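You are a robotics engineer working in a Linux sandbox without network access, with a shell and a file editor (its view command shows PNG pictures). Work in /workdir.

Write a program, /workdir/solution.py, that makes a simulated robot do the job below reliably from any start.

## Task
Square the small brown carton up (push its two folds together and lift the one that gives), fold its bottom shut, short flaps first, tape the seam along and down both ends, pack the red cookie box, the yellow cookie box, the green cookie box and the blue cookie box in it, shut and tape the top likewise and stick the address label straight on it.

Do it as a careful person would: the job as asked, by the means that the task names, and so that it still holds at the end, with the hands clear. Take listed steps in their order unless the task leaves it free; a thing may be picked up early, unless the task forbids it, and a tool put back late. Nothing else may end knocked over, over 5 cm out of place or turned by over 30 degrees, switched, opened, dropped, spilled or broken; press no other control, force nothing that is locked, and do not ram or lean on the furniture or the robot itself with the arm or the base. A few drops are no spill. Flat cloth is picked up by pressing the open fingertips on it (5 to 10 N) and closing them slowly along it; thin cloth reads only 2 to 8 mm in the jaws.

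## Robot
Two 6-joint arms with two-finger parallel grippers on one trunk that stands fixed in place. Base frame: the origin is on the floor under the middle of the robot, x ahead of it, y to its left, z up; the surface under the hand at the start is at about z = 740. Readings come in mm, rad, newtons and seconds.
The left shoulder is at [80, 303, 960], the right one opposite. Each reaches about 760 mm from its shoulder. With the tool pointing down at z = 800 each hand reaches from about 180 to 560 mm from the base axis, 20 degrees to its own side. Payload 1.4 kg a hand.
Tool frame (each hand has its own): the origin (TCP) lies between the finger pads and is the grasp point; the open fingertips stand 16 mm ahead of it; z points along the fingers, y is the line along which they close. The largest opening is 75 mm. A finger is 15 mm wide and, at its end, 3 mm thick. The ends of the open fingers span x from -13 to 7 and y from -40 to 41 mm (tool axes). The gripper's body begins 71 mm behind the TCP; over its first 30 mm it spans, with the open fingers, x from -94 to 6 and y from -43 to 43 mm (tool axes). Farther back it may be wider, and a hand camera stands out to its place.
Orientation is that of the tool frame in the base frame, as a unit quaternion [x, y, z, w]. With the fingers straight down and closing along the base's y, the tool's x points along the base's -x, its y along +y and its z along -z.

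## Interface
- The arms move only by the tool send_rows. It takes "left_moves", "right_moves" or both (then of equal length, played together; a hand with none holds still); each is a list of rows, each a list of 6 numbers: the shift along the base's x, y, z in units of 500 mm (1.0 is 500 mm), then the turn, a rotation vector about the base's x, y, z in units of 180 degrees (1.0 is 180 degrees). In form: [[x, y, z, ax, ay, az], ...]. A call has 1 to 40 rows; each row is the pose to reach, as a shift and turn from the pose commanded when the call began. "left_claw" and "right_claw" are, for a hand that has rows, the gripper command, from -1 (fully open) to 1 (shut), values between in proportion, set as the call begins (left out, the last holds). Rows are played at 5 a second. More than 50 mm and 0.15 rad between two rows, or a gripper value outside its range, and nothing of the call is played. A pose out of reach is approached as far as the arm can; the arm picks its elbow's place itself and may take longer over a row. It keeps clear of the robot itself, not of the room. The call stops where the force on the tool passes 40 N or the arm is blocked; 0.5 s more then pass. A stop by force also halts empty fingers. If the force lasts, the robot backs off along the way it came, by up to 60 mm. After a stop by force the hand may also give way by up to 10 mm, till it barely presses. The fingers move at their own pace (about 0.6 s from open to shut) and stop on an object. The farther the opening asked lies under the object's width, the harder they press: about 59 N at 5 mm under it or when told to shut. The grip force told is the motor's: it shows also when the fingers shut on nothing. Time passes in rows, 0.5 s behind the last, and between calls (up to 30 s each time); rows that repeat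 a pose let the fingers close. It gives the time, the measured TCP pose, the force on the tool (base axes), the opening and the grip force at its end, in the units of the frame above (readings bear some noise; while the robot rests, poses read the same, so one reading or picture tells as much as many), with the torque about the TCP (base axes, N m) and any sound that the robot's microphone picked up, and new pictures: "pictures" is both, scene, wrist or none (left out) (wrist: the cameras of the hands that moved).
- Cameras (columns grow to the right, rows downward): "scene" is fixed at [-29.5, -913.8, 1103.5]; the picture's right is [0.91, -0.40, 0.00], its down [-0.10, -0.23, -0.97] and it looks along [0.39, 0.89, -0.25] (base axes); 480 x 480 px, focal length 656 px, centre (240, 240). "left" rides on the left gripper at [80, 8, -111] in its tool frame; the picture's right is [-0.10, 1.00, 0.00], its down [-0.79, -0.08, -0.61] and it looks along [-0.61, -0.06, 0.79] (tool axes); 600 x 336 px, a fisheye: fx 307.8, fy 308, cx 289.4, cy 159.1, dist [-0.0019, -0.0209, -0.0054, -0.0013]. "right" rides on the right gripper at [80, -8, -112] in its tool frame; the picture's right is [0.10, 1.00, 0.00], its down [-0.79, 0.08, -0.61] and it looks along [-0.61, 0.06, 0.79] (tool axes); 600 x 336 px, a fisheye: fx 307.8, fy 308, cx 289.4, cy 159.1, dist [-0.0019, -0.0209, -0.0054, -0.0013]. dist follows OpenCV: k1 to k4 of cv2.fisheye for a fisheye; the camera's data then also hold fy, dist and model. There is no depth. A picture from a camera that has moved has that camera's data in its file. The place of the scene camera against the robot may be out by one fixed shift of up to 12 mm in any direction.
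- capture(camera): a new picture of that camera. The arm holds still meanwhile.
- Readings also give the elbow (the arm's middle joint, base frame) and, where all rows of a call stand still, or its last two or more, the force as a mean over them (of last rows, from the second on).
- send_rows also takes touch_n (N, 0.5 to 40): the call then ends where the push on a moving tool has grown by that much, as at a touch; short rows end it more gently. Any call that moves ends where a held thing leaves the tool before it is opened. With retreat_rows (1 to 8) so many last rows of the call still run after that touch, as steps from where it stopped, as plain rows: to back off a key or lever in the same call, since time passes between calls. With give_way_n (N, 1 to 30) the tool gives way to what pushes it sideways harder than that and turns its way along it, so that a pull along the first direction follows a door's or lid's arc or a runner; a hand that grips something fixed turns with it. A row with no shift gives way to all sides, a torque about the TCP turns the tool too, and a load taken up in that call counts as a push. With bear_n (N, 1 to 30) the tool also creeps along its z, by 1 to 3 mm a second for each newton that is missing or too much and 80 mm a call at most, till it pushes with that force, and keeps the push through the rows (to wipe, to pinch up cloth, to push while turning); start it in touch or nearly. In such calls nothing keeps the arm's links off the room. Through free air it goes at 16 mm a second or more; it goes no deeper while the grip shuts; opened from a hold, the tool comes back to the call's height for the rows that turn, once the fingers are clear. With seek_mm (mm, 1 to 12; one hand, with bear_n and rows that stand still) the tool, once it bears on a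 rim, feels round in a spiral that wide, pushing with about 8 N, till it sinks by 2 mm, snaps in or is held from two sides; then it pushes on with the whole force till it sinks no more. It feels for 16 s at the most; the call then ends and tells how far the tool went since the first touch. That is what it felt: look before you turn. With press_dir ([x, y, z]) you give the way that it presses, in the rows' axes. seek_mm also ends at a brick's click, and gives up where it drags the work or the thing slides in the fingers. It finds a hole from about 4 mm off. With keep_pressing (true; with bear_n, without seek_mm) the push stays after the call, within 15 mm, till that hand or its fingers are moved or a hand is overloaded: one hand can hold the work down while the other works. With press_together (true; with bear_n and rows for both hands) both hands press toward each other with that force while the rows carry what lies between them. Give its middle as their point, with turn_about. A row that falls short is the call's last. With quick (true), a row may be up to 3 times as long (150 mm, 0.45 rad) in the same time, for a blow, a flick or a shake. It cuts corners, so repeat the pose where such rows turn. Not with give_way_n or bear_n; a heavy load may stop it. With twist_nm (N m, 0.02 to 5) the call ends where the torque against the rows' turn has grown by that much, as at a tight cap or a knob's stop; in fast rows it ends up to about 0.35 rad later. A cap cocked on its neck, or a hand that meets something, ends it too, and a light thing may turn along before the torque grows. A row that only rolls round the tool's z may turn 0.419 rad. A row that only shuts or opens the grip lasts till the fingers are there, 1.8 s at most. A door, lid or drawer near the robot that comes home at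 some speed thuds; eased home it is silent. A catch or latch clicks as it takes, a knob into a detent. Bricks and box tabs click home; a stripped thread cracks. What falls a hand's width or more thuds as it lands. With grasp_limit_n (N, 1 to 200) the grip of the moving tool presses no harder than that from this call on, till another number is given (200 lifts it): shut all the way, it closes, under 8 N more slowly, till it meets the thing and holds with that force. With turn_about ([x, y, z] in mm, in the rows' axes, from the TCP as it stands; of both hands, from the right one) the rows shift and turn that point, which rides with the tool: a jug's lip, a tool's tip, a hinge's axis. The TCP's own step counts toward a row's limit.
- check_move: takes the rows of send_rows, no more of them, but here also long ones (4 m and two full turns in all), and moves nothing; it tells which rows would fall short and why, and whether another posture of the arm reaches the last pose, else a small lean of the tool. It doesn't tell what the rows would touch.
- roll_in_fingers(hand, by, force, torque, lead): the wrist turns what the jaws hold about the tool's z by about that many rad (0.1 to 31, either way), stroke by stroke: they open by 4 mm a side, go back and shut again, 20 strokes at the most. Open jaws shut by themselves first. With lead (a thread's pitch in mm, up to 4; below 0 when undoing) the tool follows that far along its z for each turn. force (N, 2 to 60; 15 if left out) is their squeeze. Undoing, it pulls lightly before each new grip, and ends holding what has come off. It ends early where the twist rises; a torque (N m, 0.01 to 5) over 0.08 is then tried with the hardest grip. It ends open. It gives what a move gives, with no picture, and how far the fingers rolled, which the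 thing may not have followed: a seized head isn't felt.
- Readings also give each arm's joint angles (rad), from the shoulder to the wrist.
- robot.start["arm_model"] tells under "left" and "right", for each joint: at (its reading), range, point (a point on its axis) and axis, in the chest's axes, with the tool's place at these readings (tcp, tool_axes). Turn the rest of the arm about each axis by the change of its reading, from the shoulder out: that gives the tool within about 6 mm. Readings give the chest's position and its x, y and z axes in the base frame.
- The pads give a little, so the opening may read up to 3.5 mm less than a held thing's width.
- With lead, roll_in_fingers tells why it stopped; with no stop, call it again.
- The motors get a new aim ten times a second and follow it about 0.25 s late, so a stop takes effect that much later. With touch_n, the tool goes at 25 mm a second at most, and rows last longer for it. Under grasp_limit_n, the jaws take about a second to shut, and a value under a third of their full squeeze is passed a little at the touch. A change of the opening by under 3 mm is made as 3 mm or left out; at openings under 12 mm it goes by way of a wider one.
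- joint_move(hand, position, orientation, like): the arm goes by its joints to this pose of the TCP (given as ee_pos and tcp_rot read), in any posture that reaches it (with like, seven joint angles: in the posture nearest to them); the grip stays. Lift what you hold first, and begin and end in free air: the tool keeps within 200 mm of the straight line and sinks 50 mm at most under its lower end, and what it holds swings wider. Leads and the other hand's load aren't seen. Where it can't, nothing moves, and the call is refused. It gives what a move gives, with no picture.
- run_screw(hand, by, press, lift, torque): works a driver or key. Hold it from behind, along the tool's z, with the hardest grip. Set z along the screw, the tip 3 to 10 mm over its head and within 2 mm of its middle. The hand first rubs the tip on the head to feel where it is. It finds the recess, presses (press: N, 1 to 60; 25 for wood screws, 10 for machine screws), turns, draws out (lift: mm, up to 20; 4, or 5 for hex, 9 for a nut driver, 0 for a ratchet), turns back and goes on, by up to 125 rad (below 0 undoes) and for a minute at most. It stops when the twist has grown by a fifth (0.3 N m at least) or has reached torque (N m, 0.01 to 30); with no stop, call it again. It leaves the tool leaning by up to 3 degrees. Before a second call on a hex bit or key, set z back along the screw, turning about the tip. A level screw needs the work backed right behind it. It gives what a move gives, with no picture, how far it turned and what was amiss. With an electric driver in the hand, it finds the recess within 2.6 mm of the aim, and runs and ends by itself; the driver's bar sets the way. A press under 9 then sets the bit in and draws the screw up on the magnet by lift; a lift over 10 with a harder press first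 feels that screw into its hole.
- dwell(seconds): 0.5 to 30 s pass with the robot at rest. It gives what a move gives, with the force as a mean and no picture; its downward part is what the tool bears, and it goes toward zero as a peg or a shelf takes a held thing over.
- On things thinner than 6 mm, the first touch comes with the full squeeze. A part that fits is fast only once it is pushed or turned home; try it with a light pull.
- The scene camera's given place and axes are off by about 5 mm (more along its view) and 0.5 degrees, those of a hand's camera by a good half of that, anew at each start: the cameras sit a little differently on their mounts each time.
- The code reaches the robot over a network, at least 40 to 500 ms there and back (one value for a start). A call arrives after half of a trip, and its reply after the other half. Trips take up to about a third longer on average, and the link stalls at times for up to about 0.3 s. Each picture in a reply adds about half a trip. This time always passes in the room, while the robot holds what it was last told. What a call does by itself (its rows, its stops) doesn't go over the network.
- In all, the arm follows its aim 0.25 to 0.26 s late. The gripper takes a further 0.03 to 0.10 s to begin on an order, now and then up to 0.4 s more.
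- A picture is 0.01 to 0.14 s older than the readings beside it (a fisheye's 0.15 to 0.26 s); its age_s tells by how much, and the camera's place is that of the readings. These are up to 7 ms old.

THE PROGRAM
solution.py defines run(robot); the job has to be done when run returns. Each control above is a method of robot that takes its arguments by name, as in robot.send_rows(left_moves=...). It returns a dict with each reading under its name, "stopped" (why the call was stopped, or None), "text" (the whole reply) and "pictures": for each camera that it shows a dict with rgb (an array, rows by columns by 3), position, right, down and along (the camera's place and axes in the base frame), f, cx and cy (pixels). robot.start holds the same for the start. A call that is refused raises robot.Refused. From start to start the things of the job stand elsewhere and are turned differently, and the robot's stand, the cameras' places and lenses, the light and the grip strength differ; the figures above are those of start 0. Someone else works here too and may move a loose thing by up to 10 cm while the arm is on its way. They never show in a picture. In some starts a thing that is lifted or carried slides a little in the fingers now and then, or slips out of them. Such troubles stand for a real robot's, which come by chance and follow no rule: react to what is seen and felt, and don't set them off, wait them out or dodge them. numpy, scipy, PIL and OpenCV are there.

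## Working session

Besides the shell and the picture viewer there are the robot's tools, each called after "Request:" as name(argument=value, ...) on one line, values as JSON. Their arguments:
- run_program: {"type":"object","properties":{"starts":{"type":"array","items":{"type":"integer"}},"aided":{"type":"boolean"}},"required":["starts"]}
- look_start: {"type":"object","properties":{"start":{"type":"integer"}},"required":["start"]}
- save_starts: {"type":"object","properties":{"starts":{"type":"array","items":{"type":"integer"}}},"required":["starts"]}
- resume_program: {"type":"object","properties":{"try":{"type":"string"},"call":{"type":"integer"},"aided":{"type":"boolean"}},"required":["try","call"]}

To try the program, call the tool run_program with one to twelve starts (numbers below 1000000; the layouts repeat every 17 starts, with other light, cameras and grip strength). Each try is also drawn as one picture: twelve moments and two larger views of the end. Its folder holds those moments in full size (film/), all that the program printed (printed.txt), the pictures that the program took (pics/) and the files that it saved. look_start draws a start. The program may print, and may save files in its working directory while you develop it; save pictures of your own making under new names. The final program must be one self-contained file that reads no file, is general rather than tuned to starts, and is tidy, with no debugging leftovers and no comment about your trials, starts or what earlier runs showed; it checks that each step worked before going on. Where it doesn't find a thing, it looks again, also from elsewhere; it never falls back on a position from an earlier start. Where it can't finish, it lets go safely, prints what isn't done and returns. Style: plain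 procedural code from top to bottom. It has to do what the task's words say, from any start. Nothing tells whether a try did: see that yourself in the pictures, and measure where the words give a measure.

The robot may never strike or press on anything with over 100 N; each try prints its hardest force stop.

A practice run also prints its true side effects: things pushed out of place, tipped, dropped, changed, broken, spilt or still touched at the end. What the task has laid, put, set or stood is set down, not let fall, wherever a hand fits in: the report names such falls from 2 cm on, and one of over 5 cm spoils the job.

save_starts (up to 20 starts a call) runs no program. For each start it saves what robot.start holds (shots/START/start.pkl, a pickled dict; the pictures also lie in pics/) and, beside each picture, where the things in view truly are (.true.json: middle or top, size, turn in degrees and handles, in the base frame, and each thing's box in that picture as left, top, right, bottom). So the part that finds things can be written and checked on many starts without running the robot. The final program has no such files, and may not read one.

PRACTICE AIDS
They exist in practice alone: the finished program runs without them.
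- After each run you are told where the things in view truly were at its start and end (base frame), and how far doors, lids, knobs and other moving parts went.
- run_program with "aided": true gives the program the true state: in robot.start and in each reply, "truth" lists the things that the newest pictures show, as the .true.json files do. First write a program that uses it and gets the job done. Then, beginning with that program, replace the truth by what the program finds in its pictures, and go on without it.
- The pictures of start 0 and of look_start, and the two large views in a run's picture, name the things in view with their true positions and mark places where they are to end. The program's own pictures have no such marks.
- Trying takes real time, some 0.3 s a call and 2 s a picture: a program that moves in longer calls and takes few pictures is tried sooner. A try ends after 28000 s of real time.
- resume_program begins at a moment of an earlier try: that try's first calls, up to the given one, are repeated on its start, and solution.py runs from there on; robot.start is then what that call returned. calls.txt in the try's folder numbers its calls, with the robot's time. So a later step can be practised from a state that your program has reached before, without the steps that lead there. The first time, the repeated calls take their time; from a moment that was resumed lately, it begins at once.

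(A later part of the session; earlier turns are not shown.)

```bash
cd /workdir; tools/l 141_start72 197 202 | cut -c1-330; grep -E "^#[0-9]+ (cal|left \[|right \[)" runs/141_start72/log.txt; tools/l 141_start77 60 105 | cut -c1-170; grep -h " pressed l" runs/13[79]*/log.txt runs/14*/log.txt | grep -oE "l d\[[^]]*\] F\[[^]]*\]" | tr '\n' ' '
```

```text
#197 over l d[-4 8 -7] F[-1 -3 1] w14 r d[3 -3 -5] F[0 2 3] w2 mid [410 -22 866] y-90 t90 th87 Bb-6 Lb152 Rb86
#199 left it l d[0 -1 -2] F[-2 1 -2] w15 r d[3 0 -3] F[-1 0 1] w2 mid [410 -22 866] y-89 t91 th87 Bb-6 Lb91 Rb86
#201 ! stopped in row 6 (left hand): the force on the tool passed its limit at 40 N (the readings are from after the stop); the commanded pose is now the measured one
#201 FAIL a move was stopped (stopped in row 6 (left hand): the force on the tool passed its limit at 40 N (the readings are from after the stop); the commanded pose is n
#64 cal [440.7 -44.1 258.6] 0.93 miss [-1. -0.4 -0.4]
#64 left [-0. 0.4 0.1 2.1 -1.1 1.1] [11.2 5.5 0.8] [0.1 -0.3 -0.1] [0.3 -0.2 0. ]
#64 right [0.6 0.6 0.1 0.2 2.2 2.5] [2.1 0.1 2.6] [-0.4 0.5 2.3] [-0. -0. -0.]
#64 cal [274.4 76.7 290.6] 0.91 miss [-4.5 -2.3 -0.4]
#64 left [0.3 -0.3 -0.1 1.1 1.4 1.5] [3.2 -1.7 -4.5] [0.6 0.3 -0.9] [-0. 0.1 -0. ]
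#64 right [0.1 1. -0.3 -2.9 0.8 4.3] [-12.3 -1.1 2.6] [-2. -0.6 1.6] [0. -0.2 0.1]
#64 leaflet [700. 126. 0.] 1 miss [-13. 1. 2.]
#64 gun [419.1 -229.5 9.4] 0.79 miss [-2.9 0.5 1.4]
#64 label [511.8 -404.1 3.1] 0.65 miss [-5.2 2.9 0.1]
#64 red [441.5 132.1 100. ] 0.92 miss [-4.5 -2.9 -1. ]
#64 yellow [368. 454.7 84.1] 0.80 miss [-4. -3.3 -0.9]
#64 green [226.4 375.1 101.7] 0.82 miss [-4.6 -0.9 -1.3]
#64 blue [437.7 345.6 62.5] 0.65 miss [-5.3 -3.4 -1.5]
#64 == 1 laying the carton straight t 118 cpu 25
#67 green [224.6 377.5 102.1] 0.72 miss [-6.4 1.5 -0.9]
#67 draw green [224.6 377.5 102.1] left [103.4 -37.6 0. ] [-12.6 -1.2 152.6 27.9 88.6 -78.6]
#72 drawn [231. 376. 759.] y103.0 t0
#75 weak green [248. 387.8 70. ] 0.08
#77 green [227. 377.5 102.4] 0.78 miss [-4. 1.5 -0.6]
#80 green [227.2 376.2 102.1] 0.91 miss [-3.8 0.2 -0.9]
#80 draw green [227.2 376.2 102.1] left [103.4 -37.6 0. ] [-12.1 -0.8 152.2 27.9 88.6 -78.8]
#85 drawn [231. 376. 759.] y103.0 t0
#88 weak green [446.6 342.6 160. ] 0.06
#90 green [227.2 376.8 102.2] 0.77 miss [-3.8 0.8 -0.8]
#93 green [227.4 376.2 102.3] 0.91 miss [-3.6 0.2 -0.7]
#93 draw green [227.4 376.2 102.3] left [103.4 -37.6 0. ] [-12. -0.7 152.2 27.9 88.6 -78.8]
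#98 drawn [231. 376. 759.] y103.0 t0
#101 weak green [446.8 354.6 20. ] 0.06
#103 green [227. 377.3 102. ] 0.80 miss [-4. 1.3 -1. ]
l d[-1 -1 -1] F[0 1 1] l d[-1 0 11] F[1 0 11] l d[-4 2 0] F[0 0 5] l d[-2 -1 11] F[0 0 8] l d[-3 -2 11] F[0 0 10] l d[-4 2 -4] F[0 0 6] l d[-4 1 -2] F[0 0 2] l d[-4 1 -1] F[0 0 6] l d[-4 0 -1] F[0 0 4] l d[0 -1 8] F[0 -2 10] l d[-4 1 -2] F[1 0 3] l d[-3 0 0] F[1 0 6] l d[-3 0 0] F[1 0 8] l d[-3 0 -1] F[0 0 6] l d[-4 1 0] F[0 0 4] l d[-4 1 1] F[0 0 5] l d[-5 1 1] F[1 0 7] l d[-4 1 -1] F[1 0 6] l d[-4 0 0] F[0 0 5] l d[-4 0 0] F[0 1 6] l d[-3 0 11] F[0 0 11] l d[-2 0 0] F[0 -1 4] l d[2 1 16] F[0 0 12] l d[-3 1 2] F[0 1 6] l d[-1 -1 8] F[-1 0 8] l d[-4 0 -1] F[0 0 2] l d[4 0 15] F[0 -1 13] l d[-3 1 1] F[0 0 4] l d[-1 -4 12] F[2 -2 9] l d[-3 1 0] F[1 0 4] l d[-3 1 1] F[1 1 4] l d[0 -1 10] F[2 -1 10] l d[-3 1 0] F[0 -1 2] l d[-3 0 0] F[2 -1 7] l d[-4 2 0] F[1 1 5] l d[1 1 14] F[-1 1 7] l d[-4 -1 1] F[-1 1 4] l d[-4 1 -3] F[0 1 2] l d[-4 2 -2] F[0 0 1] 
```

```bash
cd /workdir; wc -l m/*.py; cat m/b_arm.py
```

```text
  203 m/a_geo.py
  268 m/b_arm.py
  223 m/c_eye.py
  201 m/d_find.py
   57 m/e_pose.py
  166 m/f_cookie.py
  174 m/g_open.py
  178 m/h_flaps.py
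  360 m/i_tape.py
   91 m/j_pack.py
   96 m/k_label.py
   32 m/z_run.py
 2049 total
# ---------------------------------------------------------------- moving
# All poses are true ones: the joint offsets that the cameras find are taken out on the way to the robot.

ROBOT = {}
NOW = {}
ARM = {}
PLACE = {}
SOLID = {}
CARTON = {}
GUN = {}
ROOM = {}


class Slipped(RuntimeError):
    """A held thing has left the fingers."""


class FellShort(RuntimeError):
    """The robot has kept a hand from its pose, for want of reach or of room."""


def ask(control, **arguments):
    reply = getattr(ROBOT['link'], control)(**arguments)
    NOW.update(reply, sounds=NOW['sounds'] + (reply.get('heard') or ''))
    return reply


def heard():
    """The sounds since they were last asked for."""
    sounds, NOW['sounds'] = NOW['sounds'], ''
    return sounds


def begin(robot):
    ROBOT['link'] = robot
    for store in (NOW, ARM, PLACE, SOLID, CARTON, GUN, ROOM):
        store.clear()
    NOW.update(robot.start, sounds='')
    for hand in HANDS:
        ARM[hand] = dict(offset=np.zeros(6), base=np.zeros(3), mount=np.zeros(6), load=np.zeros((0, 4)), holds=False)
        rest(hand)
    SOLID['table'] = [block((0, 0, 0), (0, 0, -200), (4000, 4000, 400))]
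    SOLID['trunk'] = [block((0, 0, 0), (0, 0, 100), (350, 1000, 80)), block((0, 0, 0), (10, 0, 600), (100, 90, 1000))]


def read_joints(hand):
    return np.delete(NOW[hand + '_joint angles'], 2)


def pose_at(hand, q):
    p, R = frames(hand, q + ARM[hand]['offset'])[-1]
    return p + ARM[hand]['base'], R


def where(hand):
    return pose_at(hand, read_joints(hand))


def aim(hand):
    return ARM[hand]['aim'][:2]


def opening(hand):
    return NOW[hand + '_opening']


def joints(hand, pose):
    return solve(hand, pose[0] - ARM[hand]['base'], pose[1]) - ARM[hand]['offset']


def slack(hand, pose):
    """Degrees that the tightest joint has left at this pose."""
    q = joints(hand, pose)
    return np.degrees(np.minimum(q - LOW, HIGH - q).min())


def rest(hand):
    """Take the measured pose as the commanded one, as the robot does after a stop."""
    sent = vec(*NOW[hand + '_ee_pos']), Rotation.from_quat(NOW[hand + '_tcp_rot']).as_matrix(), 0
    ARM[hand].update(sent=sent, aim=where(hand) + (0,), drift=np.zeros(6))


def pushing(hand, pose, *loads):
    """The pose with the preload at which the soft joints exert these (point, force) loads."""
    links = frames(hand, joints(hand, pose) + ARM[hand]['offset'])
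    torque = [sum(np.cross(at - ARM[hand]['base'] - p, force) for at, force in loads) @ R[:, k]
              for (p, R), k in zip(links, JOINT_AXES)]
    return pose[0], pose[1], torque * senses(hand) / STIFFNESS


def leaning(hand, pose, press, pull=np.zeros(3)):
    """The pose with its fingertips pressing down and pulling."""
    return pushing(hand, pose, (behind(pose, -16)[0], pull - press * Z))


def pieces(starts, ends, step, turn):
    """Cut the moves of the hands into equally many pieces of at most step mm and turn degrees."""
    count = max(max(length(ends[h][0] - starts[h][0]) / step,
                    np.degrees(length(rotvec(ends[h][1] @ starts[h][1].T))) / turn) for h in ends)
    return [{h: between(starts[h], ends[h], s) for h in ends} for s in np.linspace(0, 1, int(count) + 2)[1:]]


def make_rows(goals, step, turn, pace=48):
    """Rows that go straight through the goals, each a {hand: pose}, and lead the joints by their friction.

    Each row gives, for each hand, the pose to send, the pose aimed at, the way the joints drift and the goal's number.
    """
    rows = [{h: ARM[h] for h in goals[0]}]
    before = {h: joints(h, aim(h)) + ARM[h]['aim'][2] for h in goals[0]}
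    for number, goal in enumerate(goals):
        goal = {h: (tuple(pose) + (0,))[:3] for h, pose in goal.items()}
        for piece in pieces({h: rows[-1][h]['aim'] for h in goal}, goal, step, turn):
            raw, drift = {}, {}
            for h, pose in piece.items():
                if slack(h, pose) < -6:
                    log('REACH', h, pose[0], np.degrees(joints(h, pose)))  #D
                    raise RuntimeError(f'a pose lies out of the {h} arm\'s reach')
                watch(h, pose)  #D
                q = joints(h, pose) + pose[2]
                drift[h] = np.clip(rows[-1][h]['drift'] + (q - before[h]) / np.radians(.2), -1, 1)
                before[h] = q
                raw[h] = frames(h, np.clip(q + FRICTION * drift[h], LOW + .01, HIGH - .01))[-1] + (0,)
            rows += [{h: dict(sent=sent[h], aim=piece[h], drift=drift[h], goal=number) for h in goal}
                     for sent in pieces({h: rows[-1][h]['sent'] for h in goal}, raw, pace, 8.3)]
    return rows[1:]


def as_moves(rows):
    return {h + '_moves': [np.r_[(row[h]['sent'][0] - p) / 500, rotvec(row[h]['sent'][1] @ R.T) / np.pi].tolist() for row in rows]
            for h in rows[0] for p, R, _ in [ARM[h]['sent']]}


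def allowed(*goals):
    """Whether the robot itself would go through these goals."""
    return 'fall short' not in ask('check_move', **as_moves(make_rows(goals, 44, 8)[:40]))['text']


def move(*goals, step=35, turn=7, pace=48, hold=0, jaws=None, **options):
    """Go straight through the goals, each a {hand: pose}; pace limits a row's length with its preload.

    Raises RuntimeError if the robot stops on the way, except where open fingers merely part from a thing.
    """
    for h in jaws or {}:
        ARM[h]['holds'] = False
    rows = make_rows(goals, step, turn, pace)
    rows += rows[-1:] * hold
    claws = {h + '_claw': float(1 - width / 37.5) for h, width in (jaws or {}).items()}
    for first in range(0, len(rows), 40):
        part = rows[first:first + 40]
        reply = ask('send_rows', **as_moves(part), **claws, **options)
        if reply['stopped'] or 'out of reach' in reply['text']:
            aims = {h: ARM[h]['aim'] for h in HANDS}
            for h in HANDS if reply['stopped'] else goals[0]:
                rest(h)
            parted = re.search(r'row (\d+) \((\w+) hand\): the held thing left', reply['stopped'] or '')
            if parted and not ARM[parted[2]]['holds']:
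                left_over = goals[part[:int(parted[1])][-1][next(iter(goals[0]))]['goal']:]
                return move(*[{**aims, **goal} for goal in left_over], step=step, turn=turn, hold=hold, **options)
            if parted:
                raise Slipped(f'a thing slipped from the {parted[2]} hand')
            raise RuntimeError(f'a move was stopped ({reply["stopped"]})') if reply['stopped'] else FellShort('a move fell short')
        for h, row in part[-1].items():
            ARM[h].update(row)


def go(hand, *poses, jaw=None, **options):
    move(*[{hand: pose} for pose in poses], jaws=None if jaw is None else {hand: jaw}, **options)


def shift(hand, by, **options):
    go(hand, (aim(hand)[0] + by, aim(hand)[1]), **options)


def grip(hand, width, force=200):
    """Set the jaws where the hand stands; gives the opening that they come to."""
    if ask('send_rows', **{hand + '_moves': [[0.] * 6] * 4, hand + '_claw': float(1 - width / 37.5)}, grasp_limit_n=force)['stopped']:
        for h in HANDS:
            rest(h)
    ARM[hand]['holds'] = width == 0
    return opening(hand)


def body(hand, q, width=None):
    """Balls of the upper arm, of the forearm, and of the hand with what it holds."""
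    links = [(p + ARM[hand]['base'], R) for p, R in frames(hand, q + ARM[hand]['offset'])]
    tool = np.r_[hand_balls(opening(hand) if width is None else width), ARM[hand]['load']]
    return arm_balls(links) + (carried(links[-1], tool),)


def gaps(hand, q, width=None, ignore=()):
    """Distances of the arm from itself and from each thing that is known, for one set of joint angles or many."""
    upper, fore, tool = body(hand, q, width)
    balls = np.concatenate([fore, tool], -2)
    found = [ball_gap(tool, upper)]
    if 'arm' not in ignore:
        other = np.concatenate(body(OTHER[hand], joints(OTHER[hand], aim(OTHER[hand]))))
        found.append(ball_gap(np.concatenate([upper, balls], -2), other) - 25)
    for name in sorted(set(SOLID) - set(ignore)):
        found.append(np.min([box_distance(balls[..., :3], box) - balls[..., 3] for box in SOLID[name]], (0, -1)))
    return np.stack(found, -1)


def clearance(hand, q, width=None, ignore=()):
    return gaps(hand, q, width, ignore).min(-1)


def fits(hand, poses, width, ignore=(), room=5, spare=4):
    """Whether the arm reaches all these poses and is clear there."""
    return (all(slack(hand, pose) > spare for pose in poses)
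            and clearance(hand, np.array([joints(hand, pose) for pose in poses]), width, ignore).min() > room)


def route(hand, start, goal, width, room):
    """Joint-space corners of a way that keeps room mm clear, or less near its ends; None if there is none."""
    ends = [(pose_at(hand, q)[0], q, gaps(hand, q, width)) for q in (start, goal)]

    def free(a, b):
        way = np.linspace(a, b, 3 + int(np.abs((b - a) * (2, 2, 2, 1, 1, .6)).max() / .06))
        p = pose_at(hand, way)[0]
        need = np.min([gap - 1.5 + room / 240 * (length(p - at) + 40 * length(way - q))[:, None] for at, q, gap in ends], 0)
        return all((gaps(hand, way[k::4], width) > np.minimum(need[k::4], room)).all() for k in range(min(4, len(way))))

    if free(start, goal):
        return [goal]
    dice = np.random.default_rng(0)
    vias = [joints(hand, (p + Z * up - R[:, 2] * back, R)) for p, R in (pose_at(hand, start), pose_at(hand, goal))
            for up in (0, 40, 90, 150) for back in (0, 40, 90) if up or back]
    corners = np.array([start, goal, joints(hand, (vec(300, 300 * SIDE[hand], 1010), ori(0, 15)))])
    vias = np.r_[vias, dice.dirichlet((1, 1, .6), 300) @ corners + dice.normal(0, 1, (300, 6)) * dice.uniform(.1, .6, (300, 1))]
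    vias = np.clip(vias, LOW + .06, HIGH - .06)
    links = frames(hand, vias)
    wrist_ahead = ((links[4][0] - links[0][0]) * links[0][1][..., 0]).sum(1) > 90
    vias = vias[wrist_ahead & (clearance(hand, vias, width) > room)]
    near_start, near_goal = [], []
    for via in vias[np.argsort(length(vias - start) + length(vias - goal))][:90]:
        a, b = free(start, via), free(via, goal)
        if a and b:
            return [via, goal]
        for first, second in [(via, v) for v in near_goal[-4:] if a] + [(v, via) for v in near_start[-4:] if b]:
            if free(first, second):
                return [first, second, goal]
        near_start += [via] * a
        near_goal += [via] * b
    return None


def travel(hand, pose, jaw=None, **options):
    """Go to a pose by the joints, round all that is in the way."""
    start, goal = joints(hand, aim(hand)), joints(hand, pose)
    width = max(opening(hand), jaw or 0)
    corners = next(filter(None, (route(hand, start, goal, width, room) for room in (28, 12, 3))), None)
    if corners is None:
        log('NO WAY', hand, pose[0], why(hand, start, width), why(hand, goal, width))  #D
        raise RuntimeError(f'the {hand} arm finds no free way')
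    poses = []
    for a, b in zip([start] + corners, corners):
        p = pose_at(hand, np.linspace(a, b, 9))[0]
        count = int(max(8 * length(np.diff(p, axis=0)).max() / 40, length(b - a) / .2)) + 2
        poses += [pose_at(hand, q) for q in np.linspace(a, b, count)[1:]]
    go(hand, *[p + tuple(pose[2:]) for p in poses], jaw=jaw, **{'step': 44, 'turn': 8, **options})
    if options.get('hold') and length(where(hand)[0] - aim(hand)[0]) > 8: log('lag', hand, where(hand)[0] - aim(hand)[0])  #D


def make_way(hand, jaw=None):
    if not ARM[hand]['holds']:
        travel(hand, pose_at(hand, PARKED), jaw)
```

```bash
cd /workdir; cat m/h_flaps.py; cat m/f_cookie.py
```

```text
# ---------------------------------------------------------------- folding the flaps

# Where along its hinge a flap is pinched, at what slant and at what radius.
PINCHES = {LEFT: (20, 35, 54), FAR: (-95, 72, 57)}


def set_carton(place=None, **folds):
    """Note where the carton stands now and how far the named flaps are folded."""
    for k, name in enumerate(('right', 'far', 'left', 'near')):
        CARTON['folds'][k] = folds.get(name, CARTON['folds'][k])

    def shape(place):
        return standing_carton(place, CARTON['folds'], *place[3:])

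    top = CARTON['rim'] + 75 * (min(CARTON['folds']) < 45)
    pattern = [('brown', z, weight, *patch) for s in (1, -1)
               for z, weight, out, width in ((8, 1, 0, 6), (top / 2, 1, 0, 6), (top - 8, 1, 0, 6), (0, -1, 18, 20), (top, -1, 18, 20))
               for patch in (((100 + out) * s, 0, width, 140), (0, (75 + out) * s, 190, width))]
    KINDS['carton'] = dict(pattern=pattern, top=top, colour='brown', shape=shape, rest=blocks(), bulk=shape,
                           spread=(10, 10, 6, 3), searches=(32, 18, 10, 7), least=.12, views=2)
    put('carton', PLACE['carton'] if place is None else place)


def sight_carton(hand):
    return sight('carton', PLACE['carton'][2] + np.arange(-48, 49, 4), [hand])


def felt_place(hand):
    """Where the carton stands, by how far the hand that holds it has given way."""
    (p, R), (aimed_p, aimed_R) = where(hand), aim(hand)
    turn = np.degrees(rotvec(R @ aimed_R.T)[2])
    return vec(*(p + rz(turn) @ (spot(PLACE['carton']) - aimed_p))[:2], PLACE['carton'][2] + turn)


def holding(hand, side, place, fold=0):
    along, slant, radius = PINCHES[side]
    return pinch(hand, hinge_of(place, side, along), place[2] + side, fold, slant, radius)


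def hold_flap(hand, side, width):
    """Pinch an upright flap."""
    pose = holding(hand, side, PLACE['carton'])
    travel(hand, above(behind(pose, 25), 35), jaw=width)
    go(hand, pose, step=15, hold=1)
    if not .4 < grip(hand, 0) < 10:
        raise RuntimeError('the fingers missed a flap')
    state('holds')  #D


def drag_carton(hand, goal):
    """Slide the carton to a place by the flap that this hand holds, leading the hand by what it lags."""
    place, (p, R) = PLACE['carton'], where(hand)
    seat = (p - spot(place)) @ rz(place[2])
    upright = rz(-felt_place(hand)[2]) @ aim(hand)[1]

    def pose(at):
        return spot(at, *seat), rz(at[2]) @ upright

    lead = np.zeros(3)
    for _ in range(4):
        go(hand, above(pose(goal + lead), 4), step=15, turn=4, hold=2)
        set_carton(goal + lead)
        lag = goal - felt_place(hand)
        state(lag)  #D
        if length(lag * (1, 1, 3)) < 5:
            break
        lead = np.clip(lead + lag, (-25, -25, -8), (25, 25, 8))
    set_carton(goal - lag)
    go(hand, pose(goal - lag), hold=1)


def leave_flap(hand):
    grip(hand, 14)
    go(hand, above(behind(aim(hand), 55), 5), step=20)


def fold_flap(hand, side, along, yaw, pitch, roll, torque, beyond=()):
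    """Push a flap flat with the pad of the outer finger while the other hand holds the carton.

    With angles beyond, the flap is bent on into the carton and let go, so that it stays down.
    """
    holder = OTHER[hand]

    def poses(fold, radius, push=0, off=0, width=75):
        place = felt_place(holder)
        point = flap_point(hinge_of(place, side, along), place[2] + side, fold, radius, 3 + off)
        steep = np.interp(fold, (90, 150), (1, .55))
        R = ori(place[2] + yaw, pitch * steep, roll * steep)
        force = rz(place[2] + side) @ ry(8 - fold) @ X * -push / radius
        # The far flap leans out of the left one's way, and swings back while the near one passes the fingers on it.
        far = -7 if side == LEFT else np.interp(fold, (28, 46, 66, 84), (58, 49, 49, 57))
        hold = aim(holder) if side == RIGHT else holding(holder, FAR, PLACE['carton'], far)
        return {hand: pushing(hand, tip(point + np.sign(roll) * width / 2 * R[:, 1], R), (point, force)),
                holder: pushing(holder, hold, (point, force * (-1, -1, 0)), (hold[0], -2.5 * Z))}

    def felt_finger():
        place, (p, R) = felt_place(holder), where(hand)
        out, _, up = (p + R @ vec(0, -37.5 * np.sign(roll), 16) - hinge_of(place, side)) @ rz(place[2] + side)
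        log('   r', np.hypot(out, up), place)  #D
        return yaw_of((up - 2.5, -out - 3)), np.hypot(out, up)

    travel(hand, above(poses(0, 48, off=22)[hand], 50), jaw=75)
    move(poses(0, 48, off=12), step=20, hold=1)
    fold, least, flat = 10, torque, 85
    for tries in range(22):
        aimed = np.interp(fold, (10, 50, 90), (50, 55, 48))
        move(poses(fold, aimed, torque), step=6, hold=1)
        felt, radius = felt_finger()
        state((fold, round(felt), round(torque)))  #D
        torque = np.clip(torque + 4 * (fold - felt), least, 500)
        if radius < (aimed - 11.5 if side == NEAR and tries < 12 else 27):
            move(poses(fold / 2, radius), poses(0, radius, off=15), poses(0, 52, off=12), step=12, hold=1)
            fold, least = 10, min(torque, 1.25 * least)
        elif fold == 90 and felt > flat:
            break
        else:
            flat, fold = flat - 2 * (fold == 90), round(np.clip(min(felt, fold + 4) + 19, 20, 90))
    else:
        raise RuntimeError('a flap did not fold')
    if beyond:
        for width in (45, 15):
            move(poses(92, 48, 190, width=width), jaws={hand: width}, step=8, hold=1)
        move(*[poses(fold, 46, 210, width=15) for fold in beyond], step=8, hold=12)
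        state('over')  #D
        move(*[poses(fold, 48, width=15) for fold in (125, 105, 85)], step=15)
        go(hand, above(aim(hand), 90))
        state('left it')  #D


def lid_pose(place, along, press, roll, width, pitch):
    """The left fingers on the two long flaps; with a roll, the one on the far flap is higher."""
    R = ori(place[2], pitch, roll)
    point = spot(place, along, -28, CARTON['rim'] + 4) + R[:, 1] * width / 2
    return leaning('left', tip(point, R), press)


def fold_shut():
    """Fold the short flaps and then the long ones, which the left hand keeps down."""
    sight_carton('left')
    hold_flap('left', LEFT, 60)
    leave_flap('right')
    goal, beyond = ((412, -23, -90), (110, 130, 150)) if CARTON['rim'] > 150 else ((413, -21, -86), (110, 133))
    for _ in range(2):
        make_way('right')
        drag_carton('left', vec(*goal))
        if length((sight_carton('right') - goal) * (1, .5, 4)) < 12:
            break
    state('dragged')  #D
    fold_flap('right', RIGHT, -22, 90, 15, 25, 190, beyond)
    set_carton(right=75)
    hold_flap('right', FAR, 40)
    leave_flap('left')
    fold_flap('left', LEFT, 22, 90, 15, -25, 190, beyond)
    set_carton(left=75)
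    place = felt_place('right')
    press = leaning('left', tip(spot(place, 0, -25, CARTON['rim'] - 2), ori(place[2] + 90, 28)), 2)
    travel('left', above(press, 60), jaw=75)
    go('left', press, step=12, hold=1)
    state('pressed')  #D
    for fold in (25, 58):
        pose = holding('right', FAR, PLACE['carton'], fold)
        go('right', pushing('right', pose, (pose[0], -2 * Z)), step=10, hold=1)
        state(fold)  #D
    set_carton(right=88, left=88, far=58)
    go('left', above(press, 85))
    fold_flap('left', NEAR, -45, 0, 24, 35, 290)
    place = felt_place('right')
    leave_flap('right')
    state('right off')  #D
    for along, press, roll, width, pitch in ((-50, 10, 12, 70, 26), (-58, 13, 5, 62, 32), (-66, 14, 0, 56, 39)):
        go('left', lid_pose(place, along, press, roll, width, pitch), jaw=width, step=6, turn=4, hold=1)
        state(roll)  #D
    set_carton(place, right=90, far=90, left=90, near=90)
    views = look_from('right', spot(place, 30, 0, CARTON['rim']), vec(-50, -170, 190))
    if length(where('left')[0] - aim('left')[0]) > 22 or not views or not confirm('carton', views, place, .6):
        raise RuntimeError('the flaps do not lie flat')


# ---------------------------------------------------------------- moving cookie boxes about

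PACK_PITCH = -8


def cookie_pose(place, turn, pitch, roll=0):
    return tip(spot(place, up=22 + abs(roll) / 7), ori(place[2] + turn, pitch, roll))


def cookie_grips(hand, name, place, pitches=(PACK_PITCH, 5, 18, 30, 40, 46, 51), rolls=(0, 8, -8), spare=4):
    """The (turn, pitch, roll) with which a hand can take a cookie box at this place, plain ones first."""
    for style in [(turn, pitch, roll) for roll in rolls for pitch in pitches for turn in (0, 180)]:
        pose = cookie_pose(place, *style)
        if fits(hand, (pose, above(pose, 50)), 75, (name, 'arm'), spare + 1, spare):
            yield style


def take_cookie(hand, name, style, goal):
    """Grasp a cookie box and carry it to a pose; False if it has moved, did not come along or slipped out."""
    travel(hand, above(cookie_pose(PLACE[name], *style), 45), jaw=75, hold=1)
    if confirm(name, [look(hand)], PLACE[name]):
        pose = cookie_pose(PLACE[name], *style)
        if not fits(hand, [pose, above(pose, 50)], 75, (name, 'arm'), 0, 0):
            return False
        go(hand, above(pose, 30), pose, step=15, hold=1)
        del SOLID[name]
        with suppress(Slipped):
            if 46 < grip(hand, 0, 15) < 58:
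                go(hand, above(pose, 50), step=20)
                log('took', name, style, opening(hand), truth(name))  #D
                ARM[hand]['load'] = np.array([(*(vec(u, n, -2) @ ori(0, style[1]) + 16 * Z), 22) for u in (-26, 0, 26) for n in (-11, 11)])
                travel(hand, goal)
                if opening(hand) > 46:
                    return True
        grip(hand, 75)
        drop_load(hand)
        shift(hand, Z * max(0, TABLE + 100 - aim(hand)[0][2]))
        PLACE[name] = vec(*aim(hand)[0][:2], 0)
    sight(name)
    return False


def drop_load(hand):
    ARM[hand]['load'] = np.zeros((0, 4))


def free_places(name):
    """Places on the table with room for a cookie box, those near the left hand first."""
    places = np.random.default_rng(0).uniform((200, -250, 0), (720, 535, 180), (4000, 3))
    centres = np.c_[places[:, :2], np.full(len(places), TABLE + 10)]
    places = places[np.min([box_distance(centres, box) for box in around(name)], 0) > 66]
    return sorted((place for place in places if on_table(place) > 20), key=lambda place: length(place[:2] - (410, 430)))


def carry_plans(name, wishes):
    """Ways to carry a cookie box, as (hand, grip, new place, pose there), for each (hand, test of a place) in turn."""
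    for hand, wanted in wishes:
        styles = list(cookie_grips(hand, name, PLACE[name]))
        for place in filter(wanted, free_places(name) if styles else []):
            for style in styles[:4]:
                for end in cookie_grips(hand, name, place, style[1:2], (0,), 7):
                    yield hand, style, place, cookie_pose(place, *end)


def cookie_room(name, place):
    rim = np.array([spot(place, u, n, 8) for u in (-42, -14, 14, 42) for n in (-27, 0, 27)])
    return min(box_distance(rim, box).min() for box in around(name))


def draw_plans(name, top, hands, room, merit):
    """Ways to draw a thing over the table with shut fingers on the point top, as (hand, first pose, step).

    room and merit judge a place; the best places come first.
    """
    place = PLACE[name]
    steps = [step for far in (35, 55, 80, 110) for step in heading(np.arange(0, 360, 20)) * far if on_table(place + step) > 0
             and min(room(place + step * s) for s in (.25, .5, .75, 1)) > min(8, room(place) - 1)]
    for step in sorted(steps, key=lambda step: merit(place + step) + 2 * min(room(place + step), 30), reverse=True):
        for slant, off in ((0, 0), (20, 0), (32, 0), (-15, 0), (39, 0), (39, -15), (-15, 15), (-30, 15)):
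            for hand, side in ((hand, side) for hand in hands for side in (1, -1)):
                out = yaw_of(top - shoulder(hand))
                pose = tip(top + heading(out) * off, ori(out + 90 * side, 0, -slant * side))
                if fits(hand, [(pose[0] + by + Z * up, pose[1]) for by in (0, step) for up in (0, 45)], 0, (name, 'arm')):
                    yield hand, pose, step


def draw(name, plans, press, pull):
    """Draw a thing that no hand can grasp to a better place."""
    plan = next(plans, None)
    if plan is None:
        raise RuntimeError(f'the {name} is out of reach')
    hand, pose, step = plan
    log('draw', name, PLACE[name], hand, step, np.degrees(joints(hand, pose)))  #D
    if name in COOKIES:
        free_hand(hand)
    travel(hand, above(pose, 35), jaw=0, hold=1)
    way = [leaning(hand, (pose[0] + step * s + 4 * Z, pose[1]), press, unit(step) * pull * (s > 0)) for s in np.linspace(0, 1, 5)]
    go(hand, way[0], pace=8, hold=1)
    go(hand, *way, step=8, hold=2)
    go(hand, (pose[0] + step + 45 * Z, pose[1]))
    put(name, PLACE[name] + step)
    log('drawn', truth(name))  #D


def draw_cookie(name):
    def merit(place):
        return 200 * any(any(cookie_grips(hand, name, place, spare=8)) for hand in HANDS) - length(place[:2] - (410, 300))

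    before = PLACE[name]
    if length((sight(name) - before)[:2]) < 10:
        draw(name, draw_plans(name, spot(PLACE[name], up=38), HANDS, lambda place: cookie_room(name, place), merit), 4, 1)
        sight(name)


def free_hand(hand):
    if ARM[hand]['holds']:
        leave_flap(hand)
    make_way(OTHER[hand])


def packing_grips(name, place, spare):
    return cookie_grips('left', name, place, (PACK_PITCH,), spare=spare)


def packable(name, place, spare):
    return any(packing_grips(name, place, spare))


def rearrange(name, good):
    """Carry a cookie box, if need be from one hand to the other, until good(place, margin) holds."""
    def handy(place):
        return any(cookie_grips('left', name, place, rolls=(0,), spare=8))

    for _ in range(9):
        if good(PLACE[name], 0):
            return
        wishes = [('left', lambda place: good(place, 12) and packable(name, place, 7)), ('left', lambda place: good(place, 12))]
        plan = next(carry_plans(name, wishes + [(hand, handy) for hand in HANDS if not handy(PLACE[name])]), None)
        if plan is None:
            draw_cookie(name)
            continue
        hand, style, place, pose = plan
        log('carry', name, PLACE[name], hand, style, place)  #D
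        free_hand(hand)
        if take_cookie(hand, name, style, above(pose, 45)):
            with suppress(Slipped):
                go(hand, above(pose, 1), step=12, hold=1)
            grip(hand, 75)
            drop_load(hand)
            put(name, place)
            go(hand, above(pose, 45), hold=1)
            if not confirm(name, [look(hand)], place):
                sight(name)
    raise RuntimeError(f'the {name} cookie box could not be moved to a good place')


def make_room(zone):
    """Move the cookie boxes out of these boxes, to where the left hand gets at them."""
    def good(place, margin):
        return (min(box_distance(spot(place, u), box) for box in zone for u in (-18, 18)) > 27 + margin
                and place[1] > 180 + 8 * margin and any(cookie_grips('left', name, place)))

    for name in sorted(COOKIES, key=lambda name: -PLACE[name][1]):
        rearrange(name, good)
```

```bash
cd /workdir; tools/l 141_start72 194 202; echo; tools/l 141_start77 64 76
```

```text
#194 r 48.2 [411. -26.3 -89.3]
#194 (90, 96, 233) l d[-2 -1 -5] F[0 0 4] w75 r d[3 -1 -3] F[-1 -1 1] w2 mid [410 -30 865] y-89 t90 th92 Bb-6 Lb99 Rb86
#197 over l d[-4 8 -7] F[-1 -3 1] w14 r d[3 -3 -5] F[0 2 3] w2 mid [410 -22 866] y-90 t90 th87 Bb-6 Lb152 Rb86
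#199 left it l d[0 -1 -2] F[-2 1 -2] w15 r d[3 0 -3] F[-1 0 1] w2 mid [410 -22 866] y-89 t91 th87 Bb-6 Lb91 Rb86
#201 ! stopped in row 6 (left hand): the force on the tool passed its limit at 40 N (the readings are from after the stop); the commanded pose is now the measured one
#201 FAIL a move was stopped (stopped in row 6 (left hand): the force on the tool passed its limit at 40 N (the readings are from after the stop); the commanded pose is n

#64 cal [274.4 76.7 290.6] 0.91 miss [-4.5 -2.3 -0.4]
#64 left [0.3 -0.3 -0.1 1.1 1.4 1.5] [3.2 -1.7 -4.5] [0.6 0.3 -0.9] [-0. 0.1 -0. ]
#64 right [0.1 1. -0.3 -2.9 0.8 4.3] [-12.3 -1.1 2.6] [-2. -0.6 1.6] [0. -0.2 0.1]
#64 leaflet [700. 126. 0.] 1 miss [-13. 1. 2.]
#64 gun [419.1 -229.5 9.4] 0.79 miss [-2.9 0.5 1.4]
#64 label [511.8 -404.1 3.1] 0.65 miss [-5.2 2.9 0.1]
#64 red [441.5 132.1 100. ] 0.92 miss [-4.5 -2.9 -1. ]
#64 yellow [368. 454.7 84.1] 0.80 miss [-4. -3.3 -0.9]
#64 green [226.4 375.1 101.7] 0.82 miss [-4.6 -0.9 -1.3]
#64 blue [437.7 345.6 62.5] 0.65 miss [-5.3 -3.4 -1.5]
#64 == 1 laying the carton straight t 118 cpu 25
#67 green [224.6 377.5 102.1] 0.72 miss [-6.4 1.5 -0.9]
#67 draw green [224.6 377.5 102.1] left [103.4 -37.6 0. ] [-12.6 -1.2 152.6 27.9 88.6 -78.6]
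#72 drawn [231. 376. 759.] y103.0 t0
#75 weak green [248. 387.8 70. ] 0.08
```

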